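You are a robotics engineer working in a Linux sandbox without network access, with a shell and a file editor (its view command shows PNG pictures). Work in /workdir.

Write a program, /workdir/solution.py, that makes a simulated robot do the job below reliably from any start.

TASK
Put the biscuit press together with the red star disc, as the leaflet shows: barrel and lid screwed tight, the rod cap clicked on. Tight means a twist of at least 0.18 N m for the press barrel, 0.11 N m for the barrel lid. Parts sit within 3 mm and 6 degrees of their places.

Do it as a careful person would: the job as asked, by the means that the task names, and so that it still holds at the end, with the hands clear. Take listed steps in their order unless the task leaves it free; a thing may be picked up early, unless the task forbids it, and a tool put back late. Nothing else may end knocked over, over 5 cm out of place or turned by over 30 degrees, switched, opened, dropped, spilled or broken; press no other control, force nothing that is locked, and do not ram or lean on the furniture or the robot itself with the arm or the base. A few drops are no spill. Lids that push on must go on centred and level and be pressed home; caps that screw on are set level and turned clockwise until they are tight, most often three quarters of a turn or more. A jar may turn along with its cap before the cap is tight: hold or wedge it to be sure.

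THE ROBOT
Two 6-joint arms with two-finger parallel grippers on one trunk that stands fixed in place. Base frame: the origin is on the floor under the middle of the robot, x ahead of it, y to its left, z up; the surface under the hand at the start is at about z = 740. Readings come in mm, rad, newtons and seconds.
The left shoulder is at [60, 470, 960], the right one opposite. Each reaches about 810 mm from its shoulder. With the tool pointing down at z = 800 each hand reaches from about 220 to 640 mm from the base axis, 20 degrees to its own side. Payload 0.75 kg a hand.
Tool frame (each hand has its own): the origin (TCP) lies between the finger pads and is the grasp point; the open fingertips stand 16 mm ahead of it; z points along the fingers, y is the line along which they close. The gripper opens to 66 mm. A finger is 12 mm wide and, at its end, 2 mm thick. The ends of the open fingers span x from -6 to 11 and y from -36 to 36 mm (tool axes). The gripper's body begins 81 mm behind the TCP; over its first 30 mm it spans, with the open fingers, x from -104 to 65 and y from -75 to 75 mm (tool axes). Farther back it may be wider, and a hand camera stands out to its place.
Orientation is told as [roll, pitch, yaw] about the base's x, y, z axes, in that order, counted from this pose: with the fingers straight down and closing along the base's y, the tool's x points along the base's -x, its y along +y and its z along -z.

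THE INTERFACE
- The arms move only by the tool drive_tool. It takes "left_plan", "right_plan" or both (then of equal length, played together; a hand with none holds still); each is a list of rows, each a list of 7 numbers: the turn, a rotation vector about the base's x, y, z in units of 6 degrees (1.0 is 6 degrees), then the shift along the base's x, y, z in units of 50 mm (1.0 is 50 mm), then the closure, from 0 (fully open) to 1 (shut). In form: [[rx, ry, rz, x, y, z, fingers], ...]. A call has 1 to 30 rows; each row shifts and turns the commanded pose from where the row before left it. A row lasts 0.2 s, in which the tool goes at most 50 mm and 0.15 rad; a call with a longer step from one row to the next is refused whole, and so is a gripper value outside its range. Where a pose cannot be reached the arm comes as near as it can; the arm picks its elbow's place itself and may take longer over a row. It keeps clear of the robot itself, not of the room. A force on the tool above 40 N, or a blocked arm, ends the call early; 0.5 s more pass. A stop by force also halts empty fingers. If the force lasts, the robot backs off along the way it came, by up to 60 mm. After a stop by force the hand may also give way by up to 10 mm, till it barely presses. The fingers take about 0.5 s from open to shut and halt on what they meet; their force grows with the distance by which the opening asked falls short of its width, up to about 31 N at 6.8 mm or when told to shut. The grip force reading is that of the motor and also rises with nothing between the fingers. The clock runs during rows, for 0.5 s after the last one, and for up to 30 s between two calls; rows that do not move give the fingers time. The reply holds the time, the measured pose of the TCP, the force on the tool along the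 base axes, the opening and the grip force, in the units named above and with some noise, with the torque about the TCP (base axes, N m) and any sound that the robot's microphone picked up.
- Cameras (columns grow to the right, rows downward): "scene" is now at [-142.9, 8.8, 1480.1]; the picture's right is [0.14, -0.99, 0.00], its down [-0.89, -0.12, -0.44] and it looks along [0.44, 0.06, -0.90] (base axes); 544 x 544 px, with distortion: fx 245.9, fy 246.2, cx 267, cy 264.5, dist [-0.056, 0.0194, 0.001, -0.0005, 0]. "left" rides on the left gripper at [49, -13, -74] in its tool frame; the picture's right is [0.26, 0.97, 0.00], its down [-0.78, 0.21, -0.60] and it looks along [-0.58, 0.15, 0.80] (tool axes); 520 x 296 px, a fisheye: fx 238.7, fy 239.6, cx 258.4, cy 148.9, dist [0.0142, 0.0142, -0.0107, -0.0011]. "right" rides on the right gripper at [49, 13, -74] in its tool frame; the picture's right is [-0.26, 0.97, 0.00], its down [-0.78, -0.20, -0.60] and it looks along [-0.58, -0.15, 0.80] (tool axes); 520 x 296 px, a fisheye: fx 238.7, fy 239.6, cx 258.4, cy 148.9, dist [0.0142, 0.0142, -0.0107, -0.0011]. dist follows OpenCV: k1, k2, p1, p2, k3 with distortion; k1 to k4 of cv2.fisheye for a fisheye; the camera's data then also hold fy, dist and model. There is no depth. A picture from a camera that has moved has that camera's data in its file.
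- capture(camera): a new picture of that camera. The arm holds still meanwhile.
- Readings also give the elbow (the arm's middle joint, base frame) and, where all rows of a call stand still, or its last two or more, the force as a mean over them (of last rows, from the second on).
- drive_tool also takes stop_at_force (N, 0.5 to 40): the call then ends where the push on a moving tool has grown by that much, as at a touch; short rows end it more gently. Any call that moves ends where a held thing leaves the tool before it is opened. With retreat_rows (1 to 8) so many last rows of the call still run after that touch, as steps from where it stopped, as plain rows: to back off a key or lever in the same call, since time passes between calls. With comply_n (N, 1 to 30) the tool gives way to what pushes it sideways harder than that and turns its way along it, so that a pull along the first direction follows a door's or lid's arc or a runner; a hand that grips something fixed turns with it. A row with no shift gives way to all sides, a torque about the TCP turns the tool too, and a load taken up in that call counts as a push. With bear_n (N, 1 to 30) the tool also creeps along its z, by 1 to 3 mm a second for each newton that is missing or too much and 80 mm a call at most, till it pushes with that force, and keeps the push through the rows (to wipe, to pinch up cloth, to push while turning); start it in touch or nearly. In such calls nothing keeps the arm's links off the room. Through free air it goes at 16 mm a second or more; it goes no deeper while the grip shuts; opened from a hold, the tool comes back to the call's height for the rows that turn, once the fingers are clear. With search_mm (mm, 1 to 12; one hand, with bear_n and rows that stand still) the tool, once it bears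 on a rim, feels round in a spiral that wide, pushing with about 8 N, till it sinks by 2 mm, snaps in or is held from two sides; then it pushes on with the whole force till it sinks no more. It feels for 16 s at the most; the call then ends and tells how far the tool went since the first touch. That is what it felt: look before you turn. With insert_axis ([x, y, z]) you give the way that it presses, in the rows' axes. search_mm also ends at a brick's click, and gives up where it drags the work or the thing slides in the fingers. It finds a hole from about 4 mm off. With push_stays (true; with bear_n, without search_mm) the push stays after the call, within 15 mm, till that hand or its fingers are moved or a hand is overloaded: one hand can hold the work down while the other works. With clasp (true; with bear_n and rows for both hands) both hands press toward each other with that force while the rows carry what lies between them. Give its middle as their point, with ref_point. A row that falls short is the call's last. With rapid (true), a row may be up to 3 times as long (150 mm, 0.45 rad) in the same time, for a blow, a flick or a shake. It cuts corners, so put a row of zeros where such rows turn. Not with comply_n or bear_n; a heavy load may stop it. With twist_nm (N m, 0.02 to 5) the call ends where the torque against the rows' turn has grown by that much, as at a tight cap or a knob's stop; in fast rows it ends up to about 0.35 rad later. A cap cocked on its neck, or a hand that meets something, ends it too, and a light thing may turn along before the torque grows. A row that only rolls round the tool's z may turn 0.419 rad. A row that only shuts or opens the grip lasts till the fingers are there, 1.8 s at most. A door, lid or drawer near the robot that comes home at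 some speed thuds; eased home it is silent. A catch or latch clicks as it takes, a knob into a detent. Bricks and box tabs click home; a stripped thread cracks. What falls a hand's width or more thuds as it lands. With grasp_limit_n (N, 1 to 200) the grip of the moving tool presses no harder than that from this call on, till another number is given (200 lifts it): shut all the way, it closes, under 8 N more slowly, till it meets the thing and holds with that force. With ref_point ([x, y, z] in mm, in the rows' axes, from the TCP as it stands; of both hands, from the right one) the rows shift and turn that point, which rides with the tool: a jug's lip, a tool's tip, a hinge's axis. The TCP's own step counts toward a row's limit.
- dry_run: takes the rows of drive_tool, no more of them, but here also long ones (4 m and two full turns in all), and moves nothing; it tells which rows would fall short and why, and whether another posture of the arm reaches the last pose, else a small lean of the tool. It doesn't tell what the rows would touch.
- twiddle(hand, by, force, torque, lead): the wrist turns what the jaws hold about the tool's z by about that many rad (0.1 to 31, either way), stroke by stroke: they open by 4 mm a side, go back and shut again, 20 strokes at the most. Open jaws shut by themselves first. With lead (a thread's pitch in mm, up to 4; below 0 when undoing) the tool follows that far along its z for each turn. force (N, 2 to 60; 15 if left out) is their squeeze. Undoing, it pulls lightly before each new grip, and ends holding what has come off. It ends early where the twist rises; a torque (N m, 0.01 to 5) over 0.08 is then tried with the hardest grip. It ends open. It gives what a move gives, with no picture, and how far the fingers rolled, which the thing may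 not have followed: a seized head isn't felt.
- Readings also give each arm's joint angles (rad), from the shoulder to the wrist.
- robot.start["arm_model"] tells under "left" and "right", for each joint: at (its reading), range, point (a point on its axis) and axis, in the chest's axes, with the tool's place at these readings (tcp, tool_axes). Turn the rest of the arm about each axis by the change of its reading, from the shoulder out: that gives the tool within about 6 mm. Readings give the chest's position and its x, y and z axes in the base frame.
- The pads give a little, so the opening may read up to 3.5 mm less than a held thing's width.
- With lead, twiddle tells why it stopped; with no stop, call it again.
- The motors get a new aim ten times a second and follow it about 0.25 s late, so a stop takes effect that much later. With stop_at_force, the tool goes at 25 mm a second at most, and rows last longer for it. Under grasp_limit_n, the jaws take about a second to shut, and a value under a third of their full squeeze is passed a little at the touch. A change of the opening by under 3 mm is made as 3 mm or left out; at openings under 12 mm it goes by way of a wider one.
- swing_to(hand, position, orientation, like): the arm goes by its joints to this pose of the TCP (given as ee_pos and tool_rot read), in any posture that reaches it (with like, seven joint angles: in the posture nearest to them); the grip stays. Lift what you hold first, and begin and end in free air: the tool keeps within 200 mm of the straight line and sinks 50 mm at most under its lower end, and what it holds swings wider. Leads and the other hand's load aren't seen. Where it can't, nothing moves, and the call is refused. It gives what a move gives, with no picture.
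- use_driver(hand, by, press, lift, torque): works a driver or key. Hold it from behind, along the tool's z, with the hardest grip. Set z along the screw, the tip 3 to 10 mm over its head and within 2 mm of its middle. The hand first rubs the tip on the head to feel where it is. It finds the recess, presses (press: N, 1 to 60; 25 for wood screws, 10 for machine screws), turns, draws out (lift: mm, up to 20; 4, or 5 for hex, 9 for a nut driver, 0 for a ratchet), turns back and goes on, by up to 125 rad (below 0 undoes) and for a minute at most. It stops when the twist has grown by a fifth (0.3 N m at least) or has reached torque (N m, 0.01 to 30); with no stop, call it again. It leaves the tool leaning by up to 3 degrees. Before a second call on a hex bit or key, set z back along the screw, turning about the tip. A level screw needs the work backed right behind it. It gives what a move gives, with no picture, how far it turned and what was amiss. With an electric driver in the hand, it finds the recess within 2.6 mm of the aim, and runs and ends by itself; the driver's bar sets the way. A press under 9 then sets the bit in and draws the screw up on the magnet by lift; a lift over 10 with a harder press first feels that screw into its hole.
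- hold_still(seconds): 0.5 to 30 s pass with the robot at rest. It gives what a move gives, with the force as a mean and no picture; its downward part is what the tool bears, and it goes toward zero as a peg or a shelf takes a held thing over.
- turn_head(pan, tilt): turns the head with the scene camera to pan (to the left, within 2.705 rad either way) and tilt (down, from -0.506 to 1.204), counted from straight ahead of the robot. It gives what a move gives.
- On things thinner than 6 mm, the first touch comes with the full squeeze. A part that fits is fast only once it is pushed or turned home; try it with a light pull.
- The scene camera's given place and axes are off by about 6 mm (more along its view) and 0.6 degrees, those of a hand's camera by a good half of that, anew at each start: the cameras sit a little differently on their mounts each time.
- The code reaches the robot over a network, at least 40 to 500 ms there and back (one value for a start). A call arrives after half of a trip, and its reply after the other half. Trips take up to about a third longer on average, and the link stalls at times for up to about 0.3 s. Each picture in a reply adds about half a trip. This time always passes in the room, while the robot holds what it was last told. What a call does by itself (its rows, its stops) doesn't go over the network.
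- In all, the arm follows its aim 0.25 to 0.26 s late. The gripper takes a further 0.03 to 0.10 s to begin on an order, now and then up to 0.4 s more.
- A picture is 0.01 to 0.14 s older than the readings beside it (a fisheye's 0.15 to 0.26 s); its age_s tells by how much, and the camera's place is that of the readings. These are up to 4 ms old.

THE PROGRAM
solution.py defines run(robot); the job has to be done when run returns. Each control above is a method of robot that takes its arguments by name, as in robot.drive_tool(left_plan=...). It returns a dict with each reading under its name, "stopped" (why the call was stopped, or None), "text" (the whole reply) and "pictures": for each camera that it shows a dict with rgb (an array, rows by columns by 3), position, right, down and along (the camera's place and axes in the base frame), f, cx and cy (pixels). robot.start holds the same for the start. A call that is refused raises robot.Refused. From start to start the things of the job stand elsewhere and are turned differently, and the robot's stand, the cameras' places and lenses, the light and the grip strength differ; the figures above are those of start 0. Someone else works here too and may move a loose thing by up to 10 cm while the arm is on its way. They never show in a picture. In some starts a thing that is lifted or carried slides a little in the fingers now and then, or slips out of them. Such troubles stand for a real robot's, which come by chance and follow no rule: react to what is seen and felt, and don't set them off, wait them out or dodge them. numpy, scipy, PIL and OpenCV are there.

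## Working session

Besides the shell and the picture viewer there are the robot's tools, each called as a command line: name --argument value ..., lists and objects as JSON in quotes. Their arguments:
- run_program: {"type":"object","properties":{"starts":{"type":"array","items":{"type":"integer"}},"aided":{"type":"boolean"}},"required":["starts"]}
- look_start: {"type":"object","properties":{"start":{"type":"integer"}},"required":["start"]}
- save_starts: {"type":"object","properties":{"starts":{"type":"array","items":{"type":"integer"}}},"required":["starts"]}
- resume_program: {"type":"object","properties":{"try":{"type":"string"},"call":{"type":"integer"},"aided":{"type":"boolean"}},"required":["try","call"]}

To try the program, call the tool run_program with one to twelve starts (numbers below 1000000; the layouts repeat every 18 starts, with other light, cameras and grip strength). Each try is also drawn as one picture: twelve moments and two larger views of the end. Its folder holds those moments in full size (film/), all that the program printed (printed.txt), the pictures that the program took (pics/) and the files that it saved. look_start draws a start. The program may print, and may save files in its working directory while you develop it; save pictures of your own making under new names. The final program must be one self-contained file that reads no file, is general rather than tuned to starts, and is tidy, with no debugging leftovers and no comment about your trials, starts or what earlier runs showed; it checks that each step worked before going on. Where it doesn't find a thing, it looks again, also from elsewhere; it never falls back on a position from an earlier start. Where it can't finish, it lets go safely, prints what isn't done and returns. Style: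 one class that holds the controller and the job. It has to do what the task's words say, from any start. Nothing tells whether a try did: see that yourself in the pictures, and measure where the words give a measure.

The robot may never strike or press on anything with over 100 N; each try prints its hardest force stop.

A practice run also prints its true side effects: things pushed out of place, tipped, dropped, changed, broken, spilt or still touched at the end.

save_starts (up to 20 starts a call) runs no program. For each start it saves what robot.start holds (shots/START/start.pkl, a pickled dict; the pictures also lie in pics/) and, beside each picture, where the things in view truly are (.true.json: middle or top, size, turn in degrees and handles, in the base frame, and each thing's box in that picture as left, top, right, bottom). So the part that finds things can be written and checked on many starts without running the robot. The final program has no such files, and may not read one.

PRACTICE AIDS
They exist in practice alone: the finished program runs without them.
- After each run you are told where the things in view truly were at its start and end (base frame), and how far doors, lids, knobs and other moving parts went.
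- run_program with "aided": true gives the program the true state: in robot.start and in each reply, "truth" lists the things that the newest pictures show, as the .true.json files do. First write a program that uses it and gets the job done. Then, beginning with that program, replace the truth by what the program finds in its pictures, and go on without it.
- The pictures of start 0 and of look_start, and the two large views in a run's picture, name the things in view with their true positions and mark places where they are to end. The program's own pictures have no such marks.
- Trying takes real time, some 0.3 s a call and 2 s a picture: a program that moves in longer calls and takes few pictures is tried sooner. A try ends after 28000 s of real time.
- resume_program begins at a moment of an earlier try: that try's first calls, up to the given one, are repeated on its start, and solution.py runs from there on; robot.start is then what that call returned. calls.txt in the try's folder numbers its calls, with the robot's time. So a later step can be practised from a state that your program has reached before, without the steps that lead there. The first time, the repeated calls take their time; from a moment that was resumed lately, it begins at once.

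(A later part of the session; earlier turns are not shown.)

```bash
cd /workdir; cat src/e_plan.py src/f_job.py; cat e3.py; cat mk.sh
```

```text
    # ---- Planning

    def held(self, hand):
        return [name for name, body in self.bodies.items() if body.parent == hand and name in PROFILES]

    def obstacles(self, hand, ignore=(), other_arm=True):
        """Points on everything that a hand has to keep clear of."""
        points = [carry(self.where(name), SKINS[name]) for name, body in self.bodies.items()
                  if name in SKINS and name not in ignore and body.parent != hand]
        points += self.fixtures + [np.linspace((PLATE_X, -600, PLATE_Z), (PLATE_X, 600, PLATE_Z), 120)]
        if other_arm:
            arm = self.arms[OTHER[hand]]
            for corners in hand_pieces(arm.width):
                edges = np.linspace(corners[:, None], corners[None], 5).reshape(-1, 3)
                points.append(carry(self.where(OTHER[hand]), np.unique(edges.round(), axis=0)))
            elbow, wrist, _, _ = links(arm.shoulder, arm.q)
            points += [np.linspace(elbow, wrist, 10) + 45 * way for way in np.vstack([np.eye(3), -np.eye(3)])]
        return np.vstack(points)

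    def clearance(self, tools, width, points, load=None, floor=BOARD_Z):
        """The least gap at each tool pose; the hand's body has to keep 10 mm more than the fingers."""
        pieces = hand_pieces(width) + ([] if load is None else [load])
        gaps = np.full(len(tools), 60.0)
        for i, corners in enumerate(pieces):
            extra = 10 if 2 <= i < 2 + len(HAND_BOXES) else 0
            placed = carry(tools, corners)
            gaps = np.minimum(gaps, placed[..., 2].min(1) - (BOARD_Z if extra else floor) - extra)
            gaps = np.minimum(gaps, np.maximum(placed[..., 0] - PLATE_X, placed[..., 2] - PLATE_Z).min(1) - 10)
            planes = np.unique(ConvexHull(corners).equations.round(3), axis=0).astype(np.float32)
            for k in np.flatnonzero(gaps > -5):
                near = points[((points > placed[k].min(0) - 40) & (points < placed[k].max(0) + 40)).all(1)]
                if len(near):
                    local = (near - tools[k, :3, 3]) @ tools[k, :3, :3]
                    gaps[k] = min(gaps[k], (local @ planes[:, :3].T + planes[:, 3]).max(1).min() - extra)
        return gaps

    def load(self, hand):
        for name in self.held(hand):
            return carry(self.bodies[name].local, drum(RADIUS[name], 0, HEIGHT[name]))

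    def home(self, hand):
        side = np.sign(self.arms[hand].shoulder[1])
        return np.array([-side * 0.5, -0.55, 2.1, 0.0, 1.45, 0.0])

    def route(self, hand, goal):
        """The postures on a way to a goal that is clear of everything known, or None."""
        arm = self.arms[hand]
        points, load = self.obstacles(hand), self.load(hand)

        def gaps(path):
            return self.clearance(forward(arm.shoulder, path + arm.error[:6]), arm.width, points, load)

        def raised(q, rise):
            tool = forward(arm.shoulder, q + arm.error[:6])
            inward = unit((arm.shoulder - tool[:3, 3]) * (1, 1, 0))
            lifted = self.nearest_posture(hand, shift(*(rise * (UP + 0.35 * inward))) @ tool, q)
            return np.clip(lifted, JOINT_LOW, JOINT_HIGH)

        routes = [[]] + [route for rise in (40, 90, 150) for route in (
            [raised(arm.q, rise)], [raised(goal, rise)], [raised(arm.q, rise), raised(goal, rise)])]
        for _ in range(40):
            middle = raised(arm.q + (goal - arm.q) * self.random.random(6), 80)
            middle[:3] += (self.home(hand) - middle)[:3] * self.random.random(3)
            routes.append([raised(arm.q, 60 * self.random.random()), middle,
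                           raised(goal, 60 * self.random.random())])
        ends = gaps(np.array([arm.q, goal]))
        best = (-np.inf, None)
        for route in routes:
            stops = [arm.q, *route, goal]
            path = np.vstack([np.linspace(a, b, int(np.abs((b - a) * (3, 3, 3, 1.5, 1.5, 1)).max() / 0.12) + 2)
                              for a, b in zip(stops, stops[1:])])
            tips = forward(arm.shoulder, path)[:, :3, 3]
            needed = np.minimum(np.min([ends[i] - 1 + 0.15 * np.linalg.norm(tips - tips[-i], axis=1)
                                        for i in (0, 1)], axis=0), 20)
            best = max(best, ((gaps(path) - needed).min(), stops[1:]), key=lambda option: option[0])
            if best[0] > 0:
                break
        return best[1] if best[0] > -10 else None

    def follow(self, hand, route):
        if route is None:
            raise Setback(f"there is no clear way for the {hand} hand")
        for q in route:
            if self.swing(hand, q):
                raise Setback(f"the {hand} arm was stopped on its way")

    def travel(self, hand, goal):
        self.follow(hand, self.route(hand, goal))

    def park(self, hand):
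        if np.abs(self.arms[hand].q - self.home(hand))[:3].max() > 0.1:
            self.travel(hand, np.r_[self.home(hand)[:5], np.clip(self.arms[hand].q[5], -0.5, 0.5)])

    def rate_poses(self, hand, stages, width, points, floor=BOARD_Z):
        """Costs of short moves, each given as its tool poses (stage, move, 4, 4), and their first postures."""
        q, cost = self.postures(hand, stages)
        cost = cost.max(0) + np.where(np.abs(np.diff(q, axis=0)).max((0, 3), initial=0) > 1.2, np.inf, 0)
        cost += 0.1 * np.abs(q[0] - self.arms[hand].q)[..., 3:].sum(-1)
        q, cost = q[0, np.arange(len(cost)), cost.argmin(1)], cost.min(1)
        for tools in stages[::-1]:
            live = np.flatnonzero(np.isfinite(cost))
            gaps = self.clearance(tools[live], width, points, floor=floor)
            cost[live] += np.where(gaps < 0, np.inf, 4 * np.exp(-np.abs(gaps) / 4)) / len(stages)
        return q, cost

    def watch(self, hand, target, distances=(135, 165, 200, 250), leans=(20, 35, 50, 62), heading=None):
        """Brings a hand's camera to look slantwise at a point, past the other hand; False if it can't."""
        arm = self.arms[hand]
        way, lean, distance = (grid.ravel() for grid in np.meshgrid(
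            np.arange(0, 360, 12) * DEG, np.array(leans) * DEG, distances))
        camera = self.bodies[hand + " camera"].local[:3, 3]
        sight = unit([-0.45, -camera[1] / 110, 0.89])
        rotation = turn(way[:, None] * UP) @ TOOL_DOWN @ turn(lean[:, None] * (0, -1, 0))
        tools = pose(rotation, target) @ pose(position=-camera - distance[:, None] * sight)
        eyes = carry(tools, camera[None])[:, 0]
        q, cost = self.rate_poses(hand, tools[None], OPEN + 24, self.obstacles(hand))
        cost += (distance / 110)**2 + ((lean - np.mean(leans) * DEG) / (25 * DEG))**2
        cost += 20 * (eyes[:, 0] < PLATE_X + 10)
        cost += 2 * angle((eyes - target)[:, :2], (arm.shoulder - target)[:2] if heading is None else heading)**2
        for corners in hand_pieces(self.arms[OTHER[hand]].width)[2:]:
            cost += 20 * behind_piece(carry(self.where(OTHER[hand]), corners), eyes, target, 8)
        self.set_fingers(hand, OPEN)
        for _ in range(4):
            best = cost.argmin()
            route = self.route(hand, q[best]) if np.isfinite(cost[best]) else None
            if route is not None:
                self.follow(hand, route)
                return True
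            cost[np.linalg.norm(eyes - eyes[best], axis=1) < 50] = np.inf
        return False

    # ---- Handling

    def look(self, hand, names, slack=1.0):
        picture = self.take_picture(hand)
        return {name: self.observe(picture, name, slack) for name in names}

    def stack(self):
        return ["ring"] + [name for name, body in self.bodies.items() if body.parent == "ring"]

    def plan_grasp(self, name, hold, places):
        """Picks hand, grasp and opening so that the part can be taken and brought to the poses `places`."""
        part, leans = self.where(name), np.array(hold.leans) * DEG
        spin, lean = (grid.ravel() for grid in np.meshgrid(SPINS, leans))
        grasps = grasp_pose(hold, spin, lean)
        floor = min(BOARD_Z, carry(part, SKINS[name])[:, 2].min())
        options = []
        for hand in HANDS:
            cost = 0.5 * ((np.abs(lean) - abs(leans[0])) / (20 * DEG))**2
            if len(places):
                stages = np.array([place @ grasps for place in places])
                points = self.obstacles(hand, [name] + self.stack(), other_arm=False)
                there = self.rate_poses(hand, stages, 2 * hold.radius + 10, points, TABLE_Z)[1]
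                cost = cost + np.repeat(there.reshape(len(leans), -1).min(1), len(SPINS))
            stages = np.array([part @ grasps @ shift(z=-back) for back in (hold.standoff + 30, hold.standoff, 0)])
            points = self.obstacles(hand, [name], other_arm=False)
            for width, penalty in ((min(OPEN, 2 * hold.radius + 20), 0), (2 * hold.radius + 9, 1.5)):
                q, here = self.rate_poses(hand, stages, width, points, floor)
                best = (cost + here).argmin()
                options.append(Record(cost=(cost + here)[best] + penalty, hand=hand, q=q[best], width=width,
                                      tool=part @ grasps[best], lean=lean[best], hold=hold))
        return min(options, key=lambda option: option.cost)

    def grasp_target(self, name, plan):
        """The planned grasp, brought onto the part's latest pose."""
        part = self.where(name)
        closing = part[:3, :3].T @ plan.tool[:3, 1]
        return part @ grasp_pose(plan.hold, np.array(np.arctan2(-closing[0], closing[1])), plan.lean)

    def recognise(self, hand, name):
        """Looks at a part from near; one that may lie in several ways is tried in all of them."""
        picture = self.take_picture(hand)
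        if self.bodies[name].parent is None and name in MARKS and len(MARKS[name].tilts) > 1:
            picture.classes = colour_classes(picture, self.table_colours[hand])
            tracked = self.evidence(picture, self.unclaimed(picture, name), name, self.track(picture, name))
            if self.detect(picture, name, max(tracked + 0.03, LEAST_EVIDENCE)):
                return True
        return self.observe(picture, name)

    def approach(self, name, hold, places):
        """Brings the open fingers round a part, guided by the hand's camera."""
        for _ in range(5):
            plan = self.plan_grasp(name, hold, places)
            if not np.isfinite(plan.cost):
                raise Setback(f"the {name} can't be taken as it lies")
            hand, before = plan.hand, self.where(name)
            self.make_room(hand, plan.tool[:3, 3])
            self.set_fingers(hand, OPEN)
            self.travel(hand, plan.q)
            if not self.recognise(hand, name):
                self.find(name)
                continue
            now = self.where(name)
            if np.linalg.norm((now - before)[:3, 3]) > 20 or angle(now[:3, 2], before[:3, 2]) > 9 * DEG:
                continue
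            self.line(hand, self.grasp_target(name, plan) @ shift(z=-hold.standoff))
            if not self.look(hand, [name])[name]:
                self.line(hand, self.where(hand) @ shift(z=-30))
                self.find(name)
                continue
            self.set_fingers(hand, plan.width)
            target = self.grasp_target(name, plan)
            self.trim(hand, target @ shift(z=-hold.standoff), hold.point, 1.5)
            self.line(hand, target @ shift(z=-1.5), speed=5)
            self.look(hand, [name])
            self.trim(hand, self.grasp_target(name, plan), hold.point, 0.6)
            return hand
        raise Setback(f"the {name} wasn't where it had been seen")

    def make_room(self, hand, point):
        other = OTHER[hand]
        if np.linalg.norm((self.where(other)[:3, 3] - point)[:2]) < 330:
            self.park(other)

    def grip(self, hand, name, hold):
        """Shuts the fingers on a part, which they draw to their middle."""
        for other, body in self.bodies.items():
            if body.parent == name:
                self.attach(other, None)
        self.attach(name, hand)
        self.arms[hand].hold = hold
        self.set_fingers(hand, 0)
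        self.check_hold(hand, name)
        body, middle = self.bodies[name], adjoint(shift(z=hold.height))
        self.covariance[body.at, body.at] += middle @ np.diag([1, 1, 0.7, 2 * DEG, 2 * DEG, 0])**2 @ middle.T
        centre = carry(body.local, hold.height * UP[None])[0] * (1, 0, 1)
        axis = body.local[:3, 2]
        pinched = pose(align(axis, unit(axis * (1, 0, 1))) @ body.local[:3, :3], centre) @ shift(z=-hold.height)
        closing = pinched[1, :3]
        rows = np.array([np.r_[closing, 0, 0, 0] / 0.5, np.r_[0, 0, 0, np.cross(UP, closing)] / (1 * DEG)])
        rows = rows @ np.linalg.inv(middle)
        self.correct(name, hand, pinched, rows.T @ rows)

    def take(self, name, places):
        """Grips a part and lifts it clear."""
        hold = HOLDS[name]
        hand = self.approach(name, hold, places)
        self.grip(hand, name, hold)
        self.line(hand, shift(z=hold.lift) @ self.where(hand), speed=6)
        self.check_hold(hand, name)
        self.look(hand, [name])
        return hand

    def check_hold(self, hand, name):
        if abs(self.arms[hand].width - 2 * self.arms[hand].hold.radius + 1.5) > 3.5:
            self.let_go(hand, None)
            raise Setback(f"the fingers don't hold the {name}")

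    def let_go(self, hand, parent, back=45.0, opening=10.0):
        """Opens a little and draws the fingers back."""
        for name in self.held(hand):
            self.attach(name, parent)
            self.loosen(name, [1.5] * 3 + [2 * DEG] * 2 + [0])
        self.set_fingers(hand, self.arms[hand].width + opening)
        self.line(hand, self.where(hand) @ shift(z=-back), speed=6)

    def carry_to(self, hand, name, places):
        """Brings a held part to the first of the poses `places`, turned about its axis as suits the arm."""
        spins = pose(turn(SPINS[:, None] * UP))
        stages = np.array([place @ spins @ inverse(self.bodies[name].local) for place in places])
        points = self.obstacles(hand, self.stack(), other_arm=False)
        q, cost = self.rate_poses(hand, stages, self.arms[hand].width + 10, points, TABLE_Z)
        cost += 0.3 * q[:, 5]**2
        if not np.isfinite(cost.min()):
            raise Setback(f"the {name} can't be brought to its place as it is held")
        self.make_room(hand, places[0][:3, 3])
        self.travel(hand, q[cost.argmin()])
        self.check_hold(hand, name)

    def tool_for(self, hand, name, place):
        """The tool pose that brings a held part onto the axis and height of `place` with the least turn."""
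        part = self.where(name)
        goal = pose(align(part[:3, 2], place[:3, 2]) @ part[:3, :3], place[:3, 3])
        return goal @ inverse(self.bodies[name].local)

    def stand_down(self, hand, name, spot):
        """Sets a held part upright on the table."""
        place = shift(*spot)
        self.carry_to(hand, name, [shift(z=30) @ place, place])
        self.line(hand, self.tool_for(hand, name, shift(z=8) @ place))
        self.trim(hand, self.tool_for(hand, name, shift(z=8) @ place), self.bodies[name].local[:3, 3], 1.0)
        self.line(hand, self.tool_for(hand, name, shift(z=-4) @ place), speed=2.5, touching=True)
        self.let_go(hand, None)
        self.look(hand, [name])
        part = self.where(name)
        upright = pose(align(part[:3, 2], UP) @ part[:3, :3], (*part[:2, 3], TABLE_Z))
        self.correct(name, None, upright, np.diag([0, 0, 1 / 0.3, 1 / (0.2 * DEG), 1 / (0.2 * DEG), 0])**2)

    def level(self, height, guide="ring"):
        """The pose on a guide's axis at a height above the ring's foot."""
        axis = self.where(guide)
        return axis @ shift(z=(carry(self.where("ring"), height * UP[None])[0] - axis[:3, 3]) @ axis[:3, 2])

    def height_of(self, name):
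        return self.relative(name, "ring")[0][2, 3]

    def line_up(self, hand, name, guide, mouth, tolerance):
        """Holds a part just over the mouth of its guide, checked by both hands' cameras."""
        watcher = OTHER[hand]
        names = [*self.stack(), name]
        self.watch(watcher, self.level(mouth, guide)[:3, 3])
        for rise in (12, 3, 3, 3, 3, 3):
            self.look(watcher, names)
            self.look(hand, names)
            self.check_hold(hand, name)
            miss = inverse(self.level(mouth + rise, guide)) @ self.where(name)
            self.trace('miss', rise, miss[:3, 3], angle(miss[:3, 2], UP) / DEG)
            if (rise < 5 and np.linalg.norm(miss[:2, 3]) < tolerance and abs(miss[2, 3]) < 2
                    and miss[2, 2] > np.cos(1.5 * DEG)):
                break
            target = self.tool_for(hand, name, self.level(mouth + rise, guide))
            if abs(miss[2, 3]) > 3:
                self.line(hand, shift(z=1) @ target, speed=4)
            self.trim(hand, target, self.bodies[name].local[:3, 3], tolerance * 0.6 if rise < 5 else 1.0)

    def lower(self, hand, name, guide, height):
        """Lowers a held part along its guide; the soft arm stops where it is held up."""
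        self.line(hand, self.tool_for(hand, name, self.level(height, guide)), speed=3, touching=True)
        self.trace('lowered', name, height, self.relative(name, "ring")[0][:3, 3], self.reply[hand + "_ft_force"])
        return self.height_of(name)

    def bring(self, name, guide, mouth, seat, tolerance):
        """Fetches a part and lines it up over its place."""
        places = [self.level(mouth + 20, guide), self.level(seat, guide)]
        hand = self.take(name, places)
        self.carry_to(hand, name, places)
        self.line_up(hand, name, guide, mouth, tolerance)
        return hand

    def place_ring(self):
        """Stands the ring where both hands reach well above it."""
        reach = np.max([np.linalg.norm((GROUND - arm.shoulder)[..., :2], axis=-1) for arm in self.arms.values()], 0)
        site = self.free_spot(RADIUS["ring"], reach, ["ring"])
        self.trace('site', site)
        self.stand_down(self.take("ring", [shift(*site + 30 * UP), shift(*site)]), "ring", site)


def run(robot):
    a = Dev(robot)
    try:
        a.survey()
        a.place_ring()
        a.compare('ring')
        h = a.bring('disc', 'ring', 40, 37, 0.8)
        a.lower(h, 'disc', 'ring', 35)
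        a.let_go(h, 'ring', 25, 6)
        a.put('disc', 'ring', shift(z=19), [.7, .7, 2, DEG, DEG, 1e-3])
        a.look(h, a.stack()); a.look(OTHER[h], a.stack()); a.compare('ring', 'disc')
        h = a.bring('barrel', 'ring', 40, 26, 0.8)
        a.lower(h, 'barrel', 'ring', 22)
        a.look(OTHER[h], a.stack() + ['barrel']); a.compare('ring', 'barrel')
        a.let_go(h, 'ring')
        a.look(h, a.stack()); a.look(OTHER[h], a.stack()); a.compare('ring', 'disc', 'barrel')
        hold = HOLDS['barrel top']
        h = a.approach('barrel', hold, [])
        a.grip(h, 'barrel', hold)
        a.say('q', a.arms[h].q, a.reply[h + '_ft_force'], a.reply[h + '_ft_torque'])
        for i in range(8):
            q5 = a.arms[h].q[5]
            if q5 > 2.5: break
            a.send(h, [[0, 0, -1.2, 0, 0, 0, 1.0]] * 5, bear_n=15, twist_nm=0.4)
            a.say('turn', a.arms[h].q[5], a.reply[h + '_ee_pos'], a.reply[h + '_ft_force'], a.reply[h + '_ft_torque'][2], a.reply['stopped'], a.robot.truth['ring']['yaw'], a.robot.truth['barrel'])
            if a.reply['stopped']: break
    except Exception:
        note(traceback.format_exc())
    a.done()
#!/bin/bash
# mk.sh experiment.py  -> solution.py with the dev tail
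cd /workdir; cat src/[a-l]_*.py src/x_dev.py $1 > solution.py; python3 -m py_compile solution.py
```

```bash
cd /workdir; cat src/c_find.py src/x_dev.py
```

```text
    # ---- Finding

    def map_table(self):
        """Finds the leaflet and the room that is free on the table in the scene camera's picture."""
        picture = develop(self.robot.capture(camera="scene")["pictures"]["scene"])
        pixels = project(picture, carry(inverse(picture.given), GROUND))
        classes = colour_classes(picture, table_colour(picture))
        self.bare_table = blur(sample(classes["table"], pixels), 4) > 0.5
        paper = sample(classes["white"], pixels)
        grid = np.stack(np.meshgrid(*[np.arange(-260, 261, CELL)] * 2, [0], indexing="ij"), -1)[:, :, 0]
        best = (0.5, None)
        for yaw in np.arange(-30, 31, 2) * DEG:
            depth, side, _ = np.moveaxis(grid @ turn(yaw * UP), -1, 0)
            low, side = (depth > 0) & (depth < 40), np.abs(side)
            zones = [(1.0, low & (side < 205)), (-0.7, (depth < 0) & (depth > -20) & (side < 205)),
                     (0.3, low & (side > 180) & (side < 210)), (-0.6, low & (side > 215) & (side < 245))]
            merit = cv2.filter2D(paper, -1, sum(weight * zone / zone.sum() for weight, zone in zones),
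                                 borderType=cv2.BORDER_CONSTANT)
            foot = GROUND.reshape(-1, 3)[merit.argmax()]
            best = max(best, (merit.max(), pose(turn(yaw * UP), foot)), key=lambda option: option[0])
        if best[1] is not None:
            depth, side, _ = np.moveaxis(carry(inverse(best[1]), GROUND), -1, 0)
            self.open_ground = (depth < 30) | (np.abs(side) > 200)
            face = np.linspace(*np.linspace(LEAFLET[:2], LEAFLET[2:4], 36).swapaxes(0, 1), 24).reshape(-1, 3)
            self.fixtures = [carry(best[1] @ shift(x=x), face) for x in (-8, 30, 70)]

    def unclaimed(self, picture, name):
        """The mask of the pixels that show neither a hand nor another part."""
        pieces = [corners for corners, _ in self.blockers(name, picture.camera, picture.hand)[1]]
        for other in (self.bodies.keys() & PROFILES.keys()) - {name}:
            pieces += part_pieces(other, self.relative(other, picture.camera)[0])
        return 1 - grown(cover(picture, pieces), 1)

    def candidates(self, picture, free, name):
        """Points on the sight lines to the patches that may be a part's mark, the likeliest first."""
        mark, classes, points = MARKS[name], picture.classes, GROUND + 18 * UP
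        pixels = project(picture, carry(inverse(self.where(picture.camera)), points))
        colour, radius, around = mark.colour, mark.radius, classes["table"] + classes["wood"]
        if name == "grip":
            colour, radius, around = "hole", 4, 0.45 * classes["wood"]
        patch, around = (sample(plan * free.astype(np.float32), pixels, cv2.BORDER_CONSTANT)
                         for plan in (classes[colour], around))
        response = blur(patch, 0.55 * radius) - blur(patch, 1.3 * radius)
        response *= ramp(blur(around, 2 * radius), 0.15, 0.4) * self.open_ground * in_picture(picture, pixels)
        peaks = (response > 0.08) & (response == cv2.dilate(response, np.ones((9, 9))))
        return points[peaks][np.argsort(-response[peaks])[:4]]

    def evidence(self, picture, free, name, fit):
        """How well a fit and the picture explain each other; nothing if the colours are wrong."""
        if fit is None or fit.merit < 0.35:
            return 0
        mark, classes = MARKS[name], picture.classes
        patch = cover(picture, [carry(fit.pose, drum(mark.radius, mark.low, mark.high))]) > 0
        whole = cover(picture, part_pieces(name, fit.pose))
        around = grown(whole, 5) > grown(whole, 2)
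        own, ground = classes[mark.colour], classes["table"] + classes["wood"]
        inside = in_picture(picture, project(picture, carry(fit.pose, SKINS[name]))).mean()
        if (inside < 0.8 or free[whole > 0].mean() < 0.75 or ground[around].mean() < 0.33
                or (own * free)[patch].mean() < (0.28 if name == "barrel" else 0.55)
                or name == "cap" and own[around].mean() > 0.25):
            return 0
        drawn = np.zeros_like(whole)
        drawn[tuple(fit.pixels.round().astype(int).T[::-1])] = 1
        edges = picture.edges * grown(whole, 2) * free
        explained = (edges * grown(drawn, 1)).sum() / edges.sum()
        upright = (self.where(picture.camera) @ fit.pose)[2, 2] > np.cos(10 * DEG)
        return (fit.merit + 0.04 * upright) * fit.count / (fit.count + 30) * (0.4 + explained)

    def detect(self, picture, name, least=LEAST_EVIDENCE):
        """Looks all over a picture for a part that lies loose, in any way that it may lie."""
        mark, camera, free = MARKS[name], self.where(picture.camera), self.unclaimed(picture, name)
        height = mark.high if name == "grip" else (mark.low + mark.high) / 2
        pivot = adjoint(shift(z=height))
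        spread = pivot @ np.diag([5] * 3 + [(3 if len(mark.tilts) == 1 else 8) * DEG] * 2 + [1e-3])**2 @ pivot.T
        best = None
        for point in self.candidates(picture, free, name):
            ray = unit(point - camera[:3, 3])
            for axis in resting_axes(mark.tilts):
                guess = pose(align(UP, axis)) @ shift(z=-height)
                rise = BOARD_Z - carry(guess, SKINS[name])[:, 2].min() - camera[2, 3]
                guess = shift(*(camera[:3, 3] + ray * rise / ray[2])) @ guess
                along = np.r_[ray @ guess[:3, :3], 0, 0, 0]
                fit = self.match(picture, name, inverse(camera) @ guess, spread + 12**2 * np.outer(along, along))
                evidence = self.evidence(picture, free, name, fit)
                if evidence > least:
                    best, least = fit, evidence
            if best and least > SURE_EVIDENCE:
                break
        self.last_fit = best
        if best:
            self.enter(picture, name, best)
            self.bodies[name].evidence = least
        return best is not None

    def enter(self, picture, name, fit):
        """Takes in a part that was detected, afresh unless it lies as it was thought to."""
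        found = self.where(picture.camera) @ fit.pose
        if name in self.bodies and self.bodies[name].parent is None:
            known = self.where(name)
            if np.linalg.norm((found - known)[:3, 3]) < 40 and angle(found[:3, 2], known[:3, 2]) < 12 * DEG:
                spin = pose(align(known[:3, 2], found[:3, 2]) @ known[:3, :3], found[:3, 3])
                change = adjoint(inverse(found) @ spin)
                fit.pose, fit.information = fit.pose @ inverse(found) @ spin, change.T @ fit.information @ change
                return self.fuse(picture, name, fit, 4.0)
        self.put(name, None, found, [60] * 3 + [30 * DEG] * 2 + [1e-3])
        self.fuse(picture, name, fit)
        self.settle(name)

    def scan(self, hand, names):
        """Checks the named parts in a new picture, and looks for better places for those in doubt."""
        picture = self.take_picture(hand)
        if hand not in self.table_colours:
            self.table_colours[hand] = table_colour(picture)
        picture.classes = colour_classes(picture, self.table_colours[hand])
        for name in [name for name in names if name in self.bodies]:
            fit = self.track(picture, name)
            evidence = self.evidence(picture, self.unclaimed(picture, name), name, fit)
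            if evidence > LEAST_EVIDENCE:
                self.fuse(picture, name, fit)
                self.bodies[name].evidence = max(evidence, self.bodies[name].evidence) + 0.05
        for name in names:
            evidence = self.bodies[name].evidence if name in self.bodies else 0
            if evidence < SURE_EVIDENCE:
                self.detect(picture, name, max(evidence, LEAST_EVIDENCE))
        return picture

    def settle(self, name):
        """Tells the filter that a part rests on the table or a board; the ring and the rod stand upright."""
        part = self.where(name)
        floor, doubt = {"ring": (TABLE_Z, 1), "racked rod": (BOARD_Z, 1)}.get(name, (BOARD_Z + 5 * ("disc" in name), 5))
        resting = shift(z=floor - carry(part, SKINS[name])[:, 2].min()) @ part
        row = np.r_[part[2, :3], 0, 0, 0] / doubt
        information = np.outer(row, row)
        if len(MARKS[name].tilts) == 1 and part[2, 2] > np.cos(12 * DEG):
            resting = pose(align(part[:3, 2], UP) @ part[:3, :3], (*part[:2, 3], floor))
            information[3:5, 3:5] += np.eye(2) / (0.4 * doubt * DEG)**2
        self.correct(name, None, resting, information)

    def overviews(self):
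        """Brings the hands in turn to poses from which they overlook the table."""
        for x, y, lean in SURVEY:
            for hand in HANDS:
                side = np.sign(self.arms[hand].shoulder[1])
                tool = pose(turn([0, -lean * DEG, 0]) @ TOOL_DOWN, (x, y * side, 1000))
                q, cost = self.rate_poses(hand, tool[None, None], OPEN, self.obstacles(hand, other_arm=False))
                if np.isfinite(cost[0]) and not self.held(hand):
                    self.make_room(hand, tool[:3, 3])
                    self.set_fingers(hand, OPEN)
                    self.travel(hand, q[0])
                    yield hand

    def survey(self):
        """Calibrates the cameras, maps the table and finds every part."""
        for hand in HANDS:
            self.calibrate_mount(self.take_picture(hand, self.robot.start["pictures"][hand]))
            self.swing_by_robot(hand, self.home(hand))
        self.map_table()
        for count, hand in enumerate(self.overviews()):
            self.scan(hand, MARKS)
            if count >= 3 and all(name in self.bodies for name in MARKS):
                break
        if "racked rod" in self.bodies:
            self.bodies["rod"] = self.bodies.pop("racked rod")
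            self.put("socket", "rod", np.eye(4), [0.3] * 3 + [0.5 * DEG] * 2 + [1e-3])

    def views_of(self, point):
        """Brings the hands in turn to look at the place round a point, and then at the whole table."""
        hand = min(HANDS, key=lambda side: np.linalg.norm(self.where(side)[:3, 3] - point))
        if not self.held(hand):
            self.make_room(hand, point)
            toward = unit((self.arms[hand].shoulder - point) * (1, 1, 0))
            for aside in (0, 50 * DEG, -50 * DEG):
                if self.watch(hand, point, (290, 330), (0, 12, 24), (turn(aside * UP) @ toward)[:2]):
                    yield hand
        yield from self.overviews()

    def find(self, name):
        """Looks again for a part that isn't where it was thought to be."""
        last = carry(self.where(name), UP[None] * HEIGHT[name] / 2)[0] if name in self.bodies else None
        self.bodies.pop(name, None)
        sightings = 0
        for hand in self.overviews() if last is None else self.views_of(np.r_[last[:2], BOARD_Z]):
            self.scan(hand, [name])
            sightings += name in self.bodies
            if sightings > 2 or sightings and self.bodies[name].evidence > 0.42:
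                return
        if not sightings:
            raise Setback(f"the {name} can't be found")

    def free_spot(self, radius, cost, ignore=()):
        """The spot of least cost among those with bare table all round."""
        bare = self.bare_table.copy()
        for name in self.bodies.keys() & PROFILES.keys():
            middle = carry(self.where(name), UP[None] * HEIGHT[name] / 2)[0]
            reach = np.linalg.norm((GROUND - middle)[..., :2], axis=-1) - np.hypot(RADIUS[name], HEIGHT[name] / 2)
            bare = bare | (reach < 35) & (self.bare_table.any()) if name in ignore else bare & (reach > 0)
        room = CELL * cv2.distanceTransform(np.pad(bare, 1).astype(np.uint8), cv2.DIST_L2, 5)[1:-1, 1:-1]
        cost = cost + 3 * np.maximum(radius + 30 - room, 0) + 20 * np.maximum(radius + 12 - room, 0)
        return GROUND.reshape(-1, 3)[cost.argmin()]


import pickle, time, copy, traceback
np.set_printoptions(precision=1, suppress=True, linewidth=220)
TN = {'biscuit press foot ring': 'ring', 'red star disc': 'disc', 'piston': 'piston', 'press barrel': 'barrel', 'barrel lid': 'lid', 'wooden palm grip': 'grip', 'rod cap': 'cap', 'plunger rod': 'rod', 'leaflet': 'leaflet', 'yellow round disc': 'yellow disc', 'blue flower disc': 'blue disc'}


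LOG = open('log.txt', 'w', buffering=1)


def note(*a):
    print(*a, file=LOG)


class Spy:
    def __init__(s, robot):
        s.robot, s.n, s.start, s.Refused, s.truth, s.calls = robot, 0, robot.start, robot.Refused, {}, []
        s.note(robot.start)

    def note(s, r):
        for t in r.get('truth') or []:
            if t['name'] in TN: s.truth[TN[t['name']]] = t

    def __getattr__(s, k):
        def f(**kw):
            s.n += 1
            r = getattr(s.robot, k)(**kw); s.note(r)
            s.calls.append((s.n, k, kw, {a: b for a, b in r.items() if a != 'pictures'}))
            if r.get('stopped'): note(f'  #{s.n} {k} STOPPED', r['stopped'], '|', r['text'][:200].replace('\n', ' '))
            for line in r.get('text', '').split('\n'):
                if any(w in line.lower() for w in ('sound', 'heard', 'click', 'thud', 'crack')): note(f'  #{s.n} SOUND', line[:200])
            return r
        return f


class Dev(PressAssembler):
    def __init__(s, robot):
        s.views, s.states, s.t0 = [], [], time.time()
        super().__init__(Spy(robot))

    def say(s, *a):
        note(f'#{s.robot.n} t{s.reply["time"]:.0f}', *[round(float(x), 2) if isinstance(x, float) else x for x in a])

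    trace = say

    def plan_grasp(s, name, hold, places):
        p = super().plan_grasp(name, hold, places); s.say('plan', name, p.hand, f'cost {p.cost:.1f} lean {p.lean / DEG:.0f} w {p.width}', p.q); return p

    def grip(s, hand, name, hold):
        d = s.relative(name, hand)[0]
        s.say('grip', name, 'at', carry(d, hold.height * UP[None])[0] - hold.point, 'axis', d[:3, 2] / DEG)
        try: super().grip(hand, name, hold)
        finally: s.say('   width', s.arms[hand].width, s.reply[hand + '_grasp_force'])

    def detect(s, picture, name, least=LEAST_EVIDENCE):
        r = super().detect(picture, name, least)
        if r:
            s.fits.append((name, r, s.last_fit, np.zeros(6))); s.say('detected', name, '%.2f' % s.bodies[name].evidence, s.where(name)[:3, 3], 'tilt %.0f' % (angle(s.where(name)[:3, 2], UP) / DEG))
        return r

    def snapshot(s):
        return copy.deepcopy({k: v for k, v in s.__dict__.items() if k not in ('robot', 'views', 'states', 'last_fit', 'reply', 'pic', 'fits', 'bare_table', 'open_ground', 'fixtures')})

    def take_picture(s, hand, shot=None):
        s.flush()
        p = super().take_picture(hand, shot); s.pic, s.fits = p, []
        s.states.append(dict(n=s.robot.n, hand=hand, state=s.snapshot(), shot={k: v for k, v in vars(p).items() if k not in ('smooth', 'maps', 'given', 'hand', 'camera', 'edges', 'classes')}, truth=dict(s.robot.truth), fits=s.fits))
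        return p

    def observe(s, picture, name, slack=1.0):
        before = s.relative(name, picture.camera)[0]
        r = super().observe(picture, name, slack); f = s.last_fit
        if f is not None:
            d = difference(before @ shift(z=HEIGHT[name] / 2), f.pose @ shift(z=HEIGHT[name] / 2))
            s.fits.append((name, r, f, d))
        return r

    def flush(s):
        if getattr(s, 'pic', None) is None or not s.fits: return
        s.say(s.pic.hand[0], ' | '.join(f"{n}{'' if r else '?' if r is None else '!'} {f.score:.2f}/{f.count} d{np.linalg.norm(d[:3]):.1f},{np.linalg.norm(d[3:5]) / DEG:.1f} s{getattr(f, 'surprise', 0):.0f}" for n, r, f, d in s.fits))
        s.pic = None

    def look(s, *a, **k):
        r = super().look(*a, **k); s.flush(); return r

    def compare(s, *names):
        for n in names:
            T = s.where(n); t = s.robot.truth.get(n)
            rel = inverse(s.where('ring')) @ T
            s.say('   ', n, 'est', carry(T, UP[None] * HEIGHT[n] / 2)[0], 'tilt %.1f' % (angle(T[:3, 2], UP) / DEG), 'rel', rel[:3, 3], 'true', t and (t['centre'], t['tilt'], t['yaw']))

    def done(s):
        s.flush()
        pickle.dump(dict(states=s.states, calls=s.robot.calls, end=s.snapshot(), maps=(s.bare_table, s.open_ground, s.fixtures)), open('log.pkl', 'wb'))
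        note('real', round(time.time() - s.t0), 'cpu', round(time.process_time()), 'pics', len(s.states), 'errors', {h: (a.error[:6] / DEG).round(1).tolist() for h, a in s.arms.items()})
```

```bash
cd /workdir; ls runs/011_start39 runs/011_start39/film; cat runs/011_start39/calls.txt | tail -8 | cut -c1-300; cat show.py
```

```text
runs/011_start39:
calls.txt
film
film.png
log.pkl
log.txt
pics
printed.txt
solution.py

runs/011_start39/film:
00_0s.png
01_31s.png
02_49s.png
03_75s.png
04_96s.png
05_123s.png
06_148s.png
07_185s.png
08_220s.png
09_279s.png
10_327s.png
11_398s.png
206 386.2 s drive_tool
207 387.8 s drive_tool
208 389.4 s drive_tool
209 390.9 s drive_tool
210 392.4 s drive_tool
211 394.1 s drive_tool
212 395.7 s drive_tool
213 397.3 s drive_tool
# show.py run_dir n1 n2 ... (call numbers; ranges a-b)  [env K scale, C cols]
exec(open('lab.py').read().split("if __name__")[0])
d=glob.glob('runs/*'+sys.argv[1]+'*')[-1] if not os.path.isdir(sys.argv[1]) else sys.argv[1]
L=pickle.load(open(d+'/log.pkl','rb')); k=float(os.environ.get('K',1)); ims=[]
want=set()
for x in sys.argv[2:]:
    lo,hi=(x.split('-')*2)[:2] if '-' in x else (x,x); want|=set(range(int(lo),int(hi)+1))
for st in L['states']:
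    if st['n'] not in want: continue
    p=pic_of(st); a=revive(st['state']); im=big(p,k,float(os.environ.get('G',1)))
    if not os.environ.get('RAW'):
      for n,r,f,_ in st['fits']:
        for u in f.pixels[::1 if k>1.4 else 2]: cv2.circle(im,tuple(((u*k+(k-1)/2)*16).round().astype(int).tolist()),8,(255,0,255) if r else (0,0,255),-1,cv2.LINE_AA,4)
    im=im[::-1,::-1].copy(); cv2.putText(im,f"{st['n']} {st['hand']}",(5,15),0,.5,(0,255,255),1); ims.append(im)
sheet(ims,'v/m.png',min(len(ims),int(os.environ.get('C',3))))
```

View /workdir/runs/011_start39/film.png

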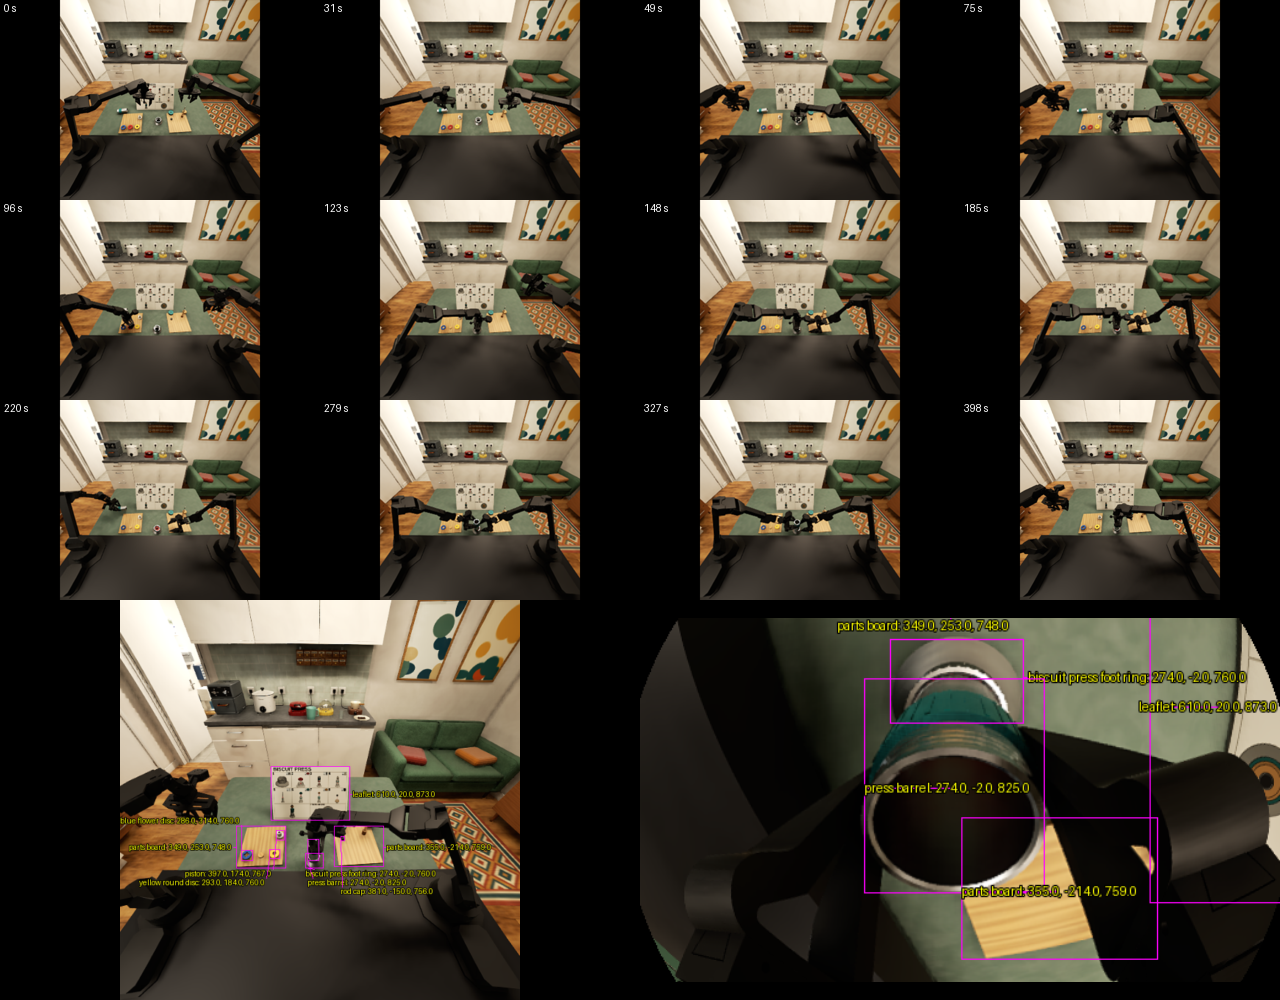

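```bash
cd /workdir; cat > solution.py <<'E'
import numpy as np, os
from scipy.spatial.transform import Rotation
LOG=open('log.txt','w',buffering=1)
def run(robot):
    h='right'; r=robot.start
    print(os.getcwd(), os.path.exists('/workdir/runs/011_start39/log.pkl'), file=LOG)
    def z(r): return Rotation.from_euler('xyz',r[h+'_tool_rot']).as_matrix()@[0,0,-1]
    def say(tag,r):
        T={t['name']:t for t in r.get('truth') or []}
        b=T.get('press barrel',{}); g=T.get('biscuit press foot ring',{})
        print(tag,r['time'],'q5',r[h+'_joint angles'][6],r[h+'_ee_pos'],r[h+'_ft_force'],r[h+'_ft_torque'][2],r[h+'_width'],r.get('stopped'),'| barrel',b.get('centre'),b.get('yaw'),b.get('tilt'),'ring',g.get('centre'),g.get('yaw'),file=LOG)
    say('start',r); n=0
    for stroke in range(3):
        r=robot.drive_tool(right_plan=[[0]*6+[0.08]]*3); say('open',r)
        back=-(abs(r[h+'_joint angles'][6])+2.6)
        r=robot.drive_tool(right_plan=[[*(z(r)*back/20/np.radians(6)).tolist(),0,0,0,0.08]]*20); say('back',r)
        r=robot.drive_tool(right_plan=[[0]*6+[1]]*3); say('shut',r)
        for i in range(10):
            r=robot.drive_tool(right_plan=[[*(z(r)*0.1/np.radians(6)).tolist(),0,0,0,1]]*5,bear_n=20,twist_nm=0.35); say('turn',r)
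            if i==0 or r['stopped']: print(r['text'],file=LOG)
            if r['stopped']:
                n+=1
                if n>2: return
E
```

```text
(no output)
```

resume_program --try "011_start39" --call 213 --aided true

```text
start 39: the program ran to its end; ended at 467 s after 39 calls; force stops 0; side effects: press barrel is still touched; picture: runs/012_start39/film.png
truly, at the start (base frame, mm): biscuit press foot ring middle [360.0, -16.0, 760.0], turned -42.0 degrees; red star disc middle [289.0, 249.0, 760.0], turned -87.0 degrees; piston middle [397.0, 174.0, 767.0], turned 94.0 degrees; plunger rod middle [413.0, -266.0, 827.0], turned -87.0 degrees; wooden palm grip middle [467.0, -305.0, 760.0], turned -109.0 degrees; press barrel middle [483.0, 379.0, 765.0], turned -79.0 degrees; barrel lid middle [459.0, -153.0, 758.0], turned 4.0 degrees; rod cap middle [381.0, -150.0, 756.0], turned 159.0 degrees; yellow round disc middle [293.0, 184.0, 760.0], turned -87.0 degrees; parts board middle [355.0, -214.0, 759.0], turned -87.0 degrees; parts board middle [349.0, 253.0, 748.0], turned -87.0 degrees; leaflet middle [610.0, 20.0, 873.0], turned -90.0 degrees; blue flower disc middle [286.0, 314.0, 760.0], turned -87.0 degrees
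truly, at the end (base frame, mm): biscuit press foot ring middle [286.0, 18.0, 783.0], turned -15.0 degrees; red star disc middle [287.0, 15.0, 785.0], turned -159.0 degrees; piston middle [397.0, 174.0, 767.0], turned 94.0 degrees; plunger rod middle [413.0, -266.0, 827.0], turned -87.0 degrees; wooden palm grip middle [467.0, -305.0, 760.0], turned -109.0 degrees; press barrel middle [301.0, -24.0, 826.0], turned -40.0 degrees; barrel lid middle [459.0, -153.0, 758.0], turned 4.0 degrees; rod cap middle [381.0, -150.0, 756.0], turned 159.0 degrees; yellow round disc middle [293.0, 184.0, 760.0], turned -87.0 degrees; parts board middle [355.0, -214.0, 759.0], turned -87.0 degrees; parts board middle [349.0, 253.0, 748.0], turned -87.0 degrees; leaflet middle [610.0, 20.0, 873.0], turned -90.0 degrees; blue flower disc middle [286.0, 314.0, 760.0], turned -87.0 degrees
```

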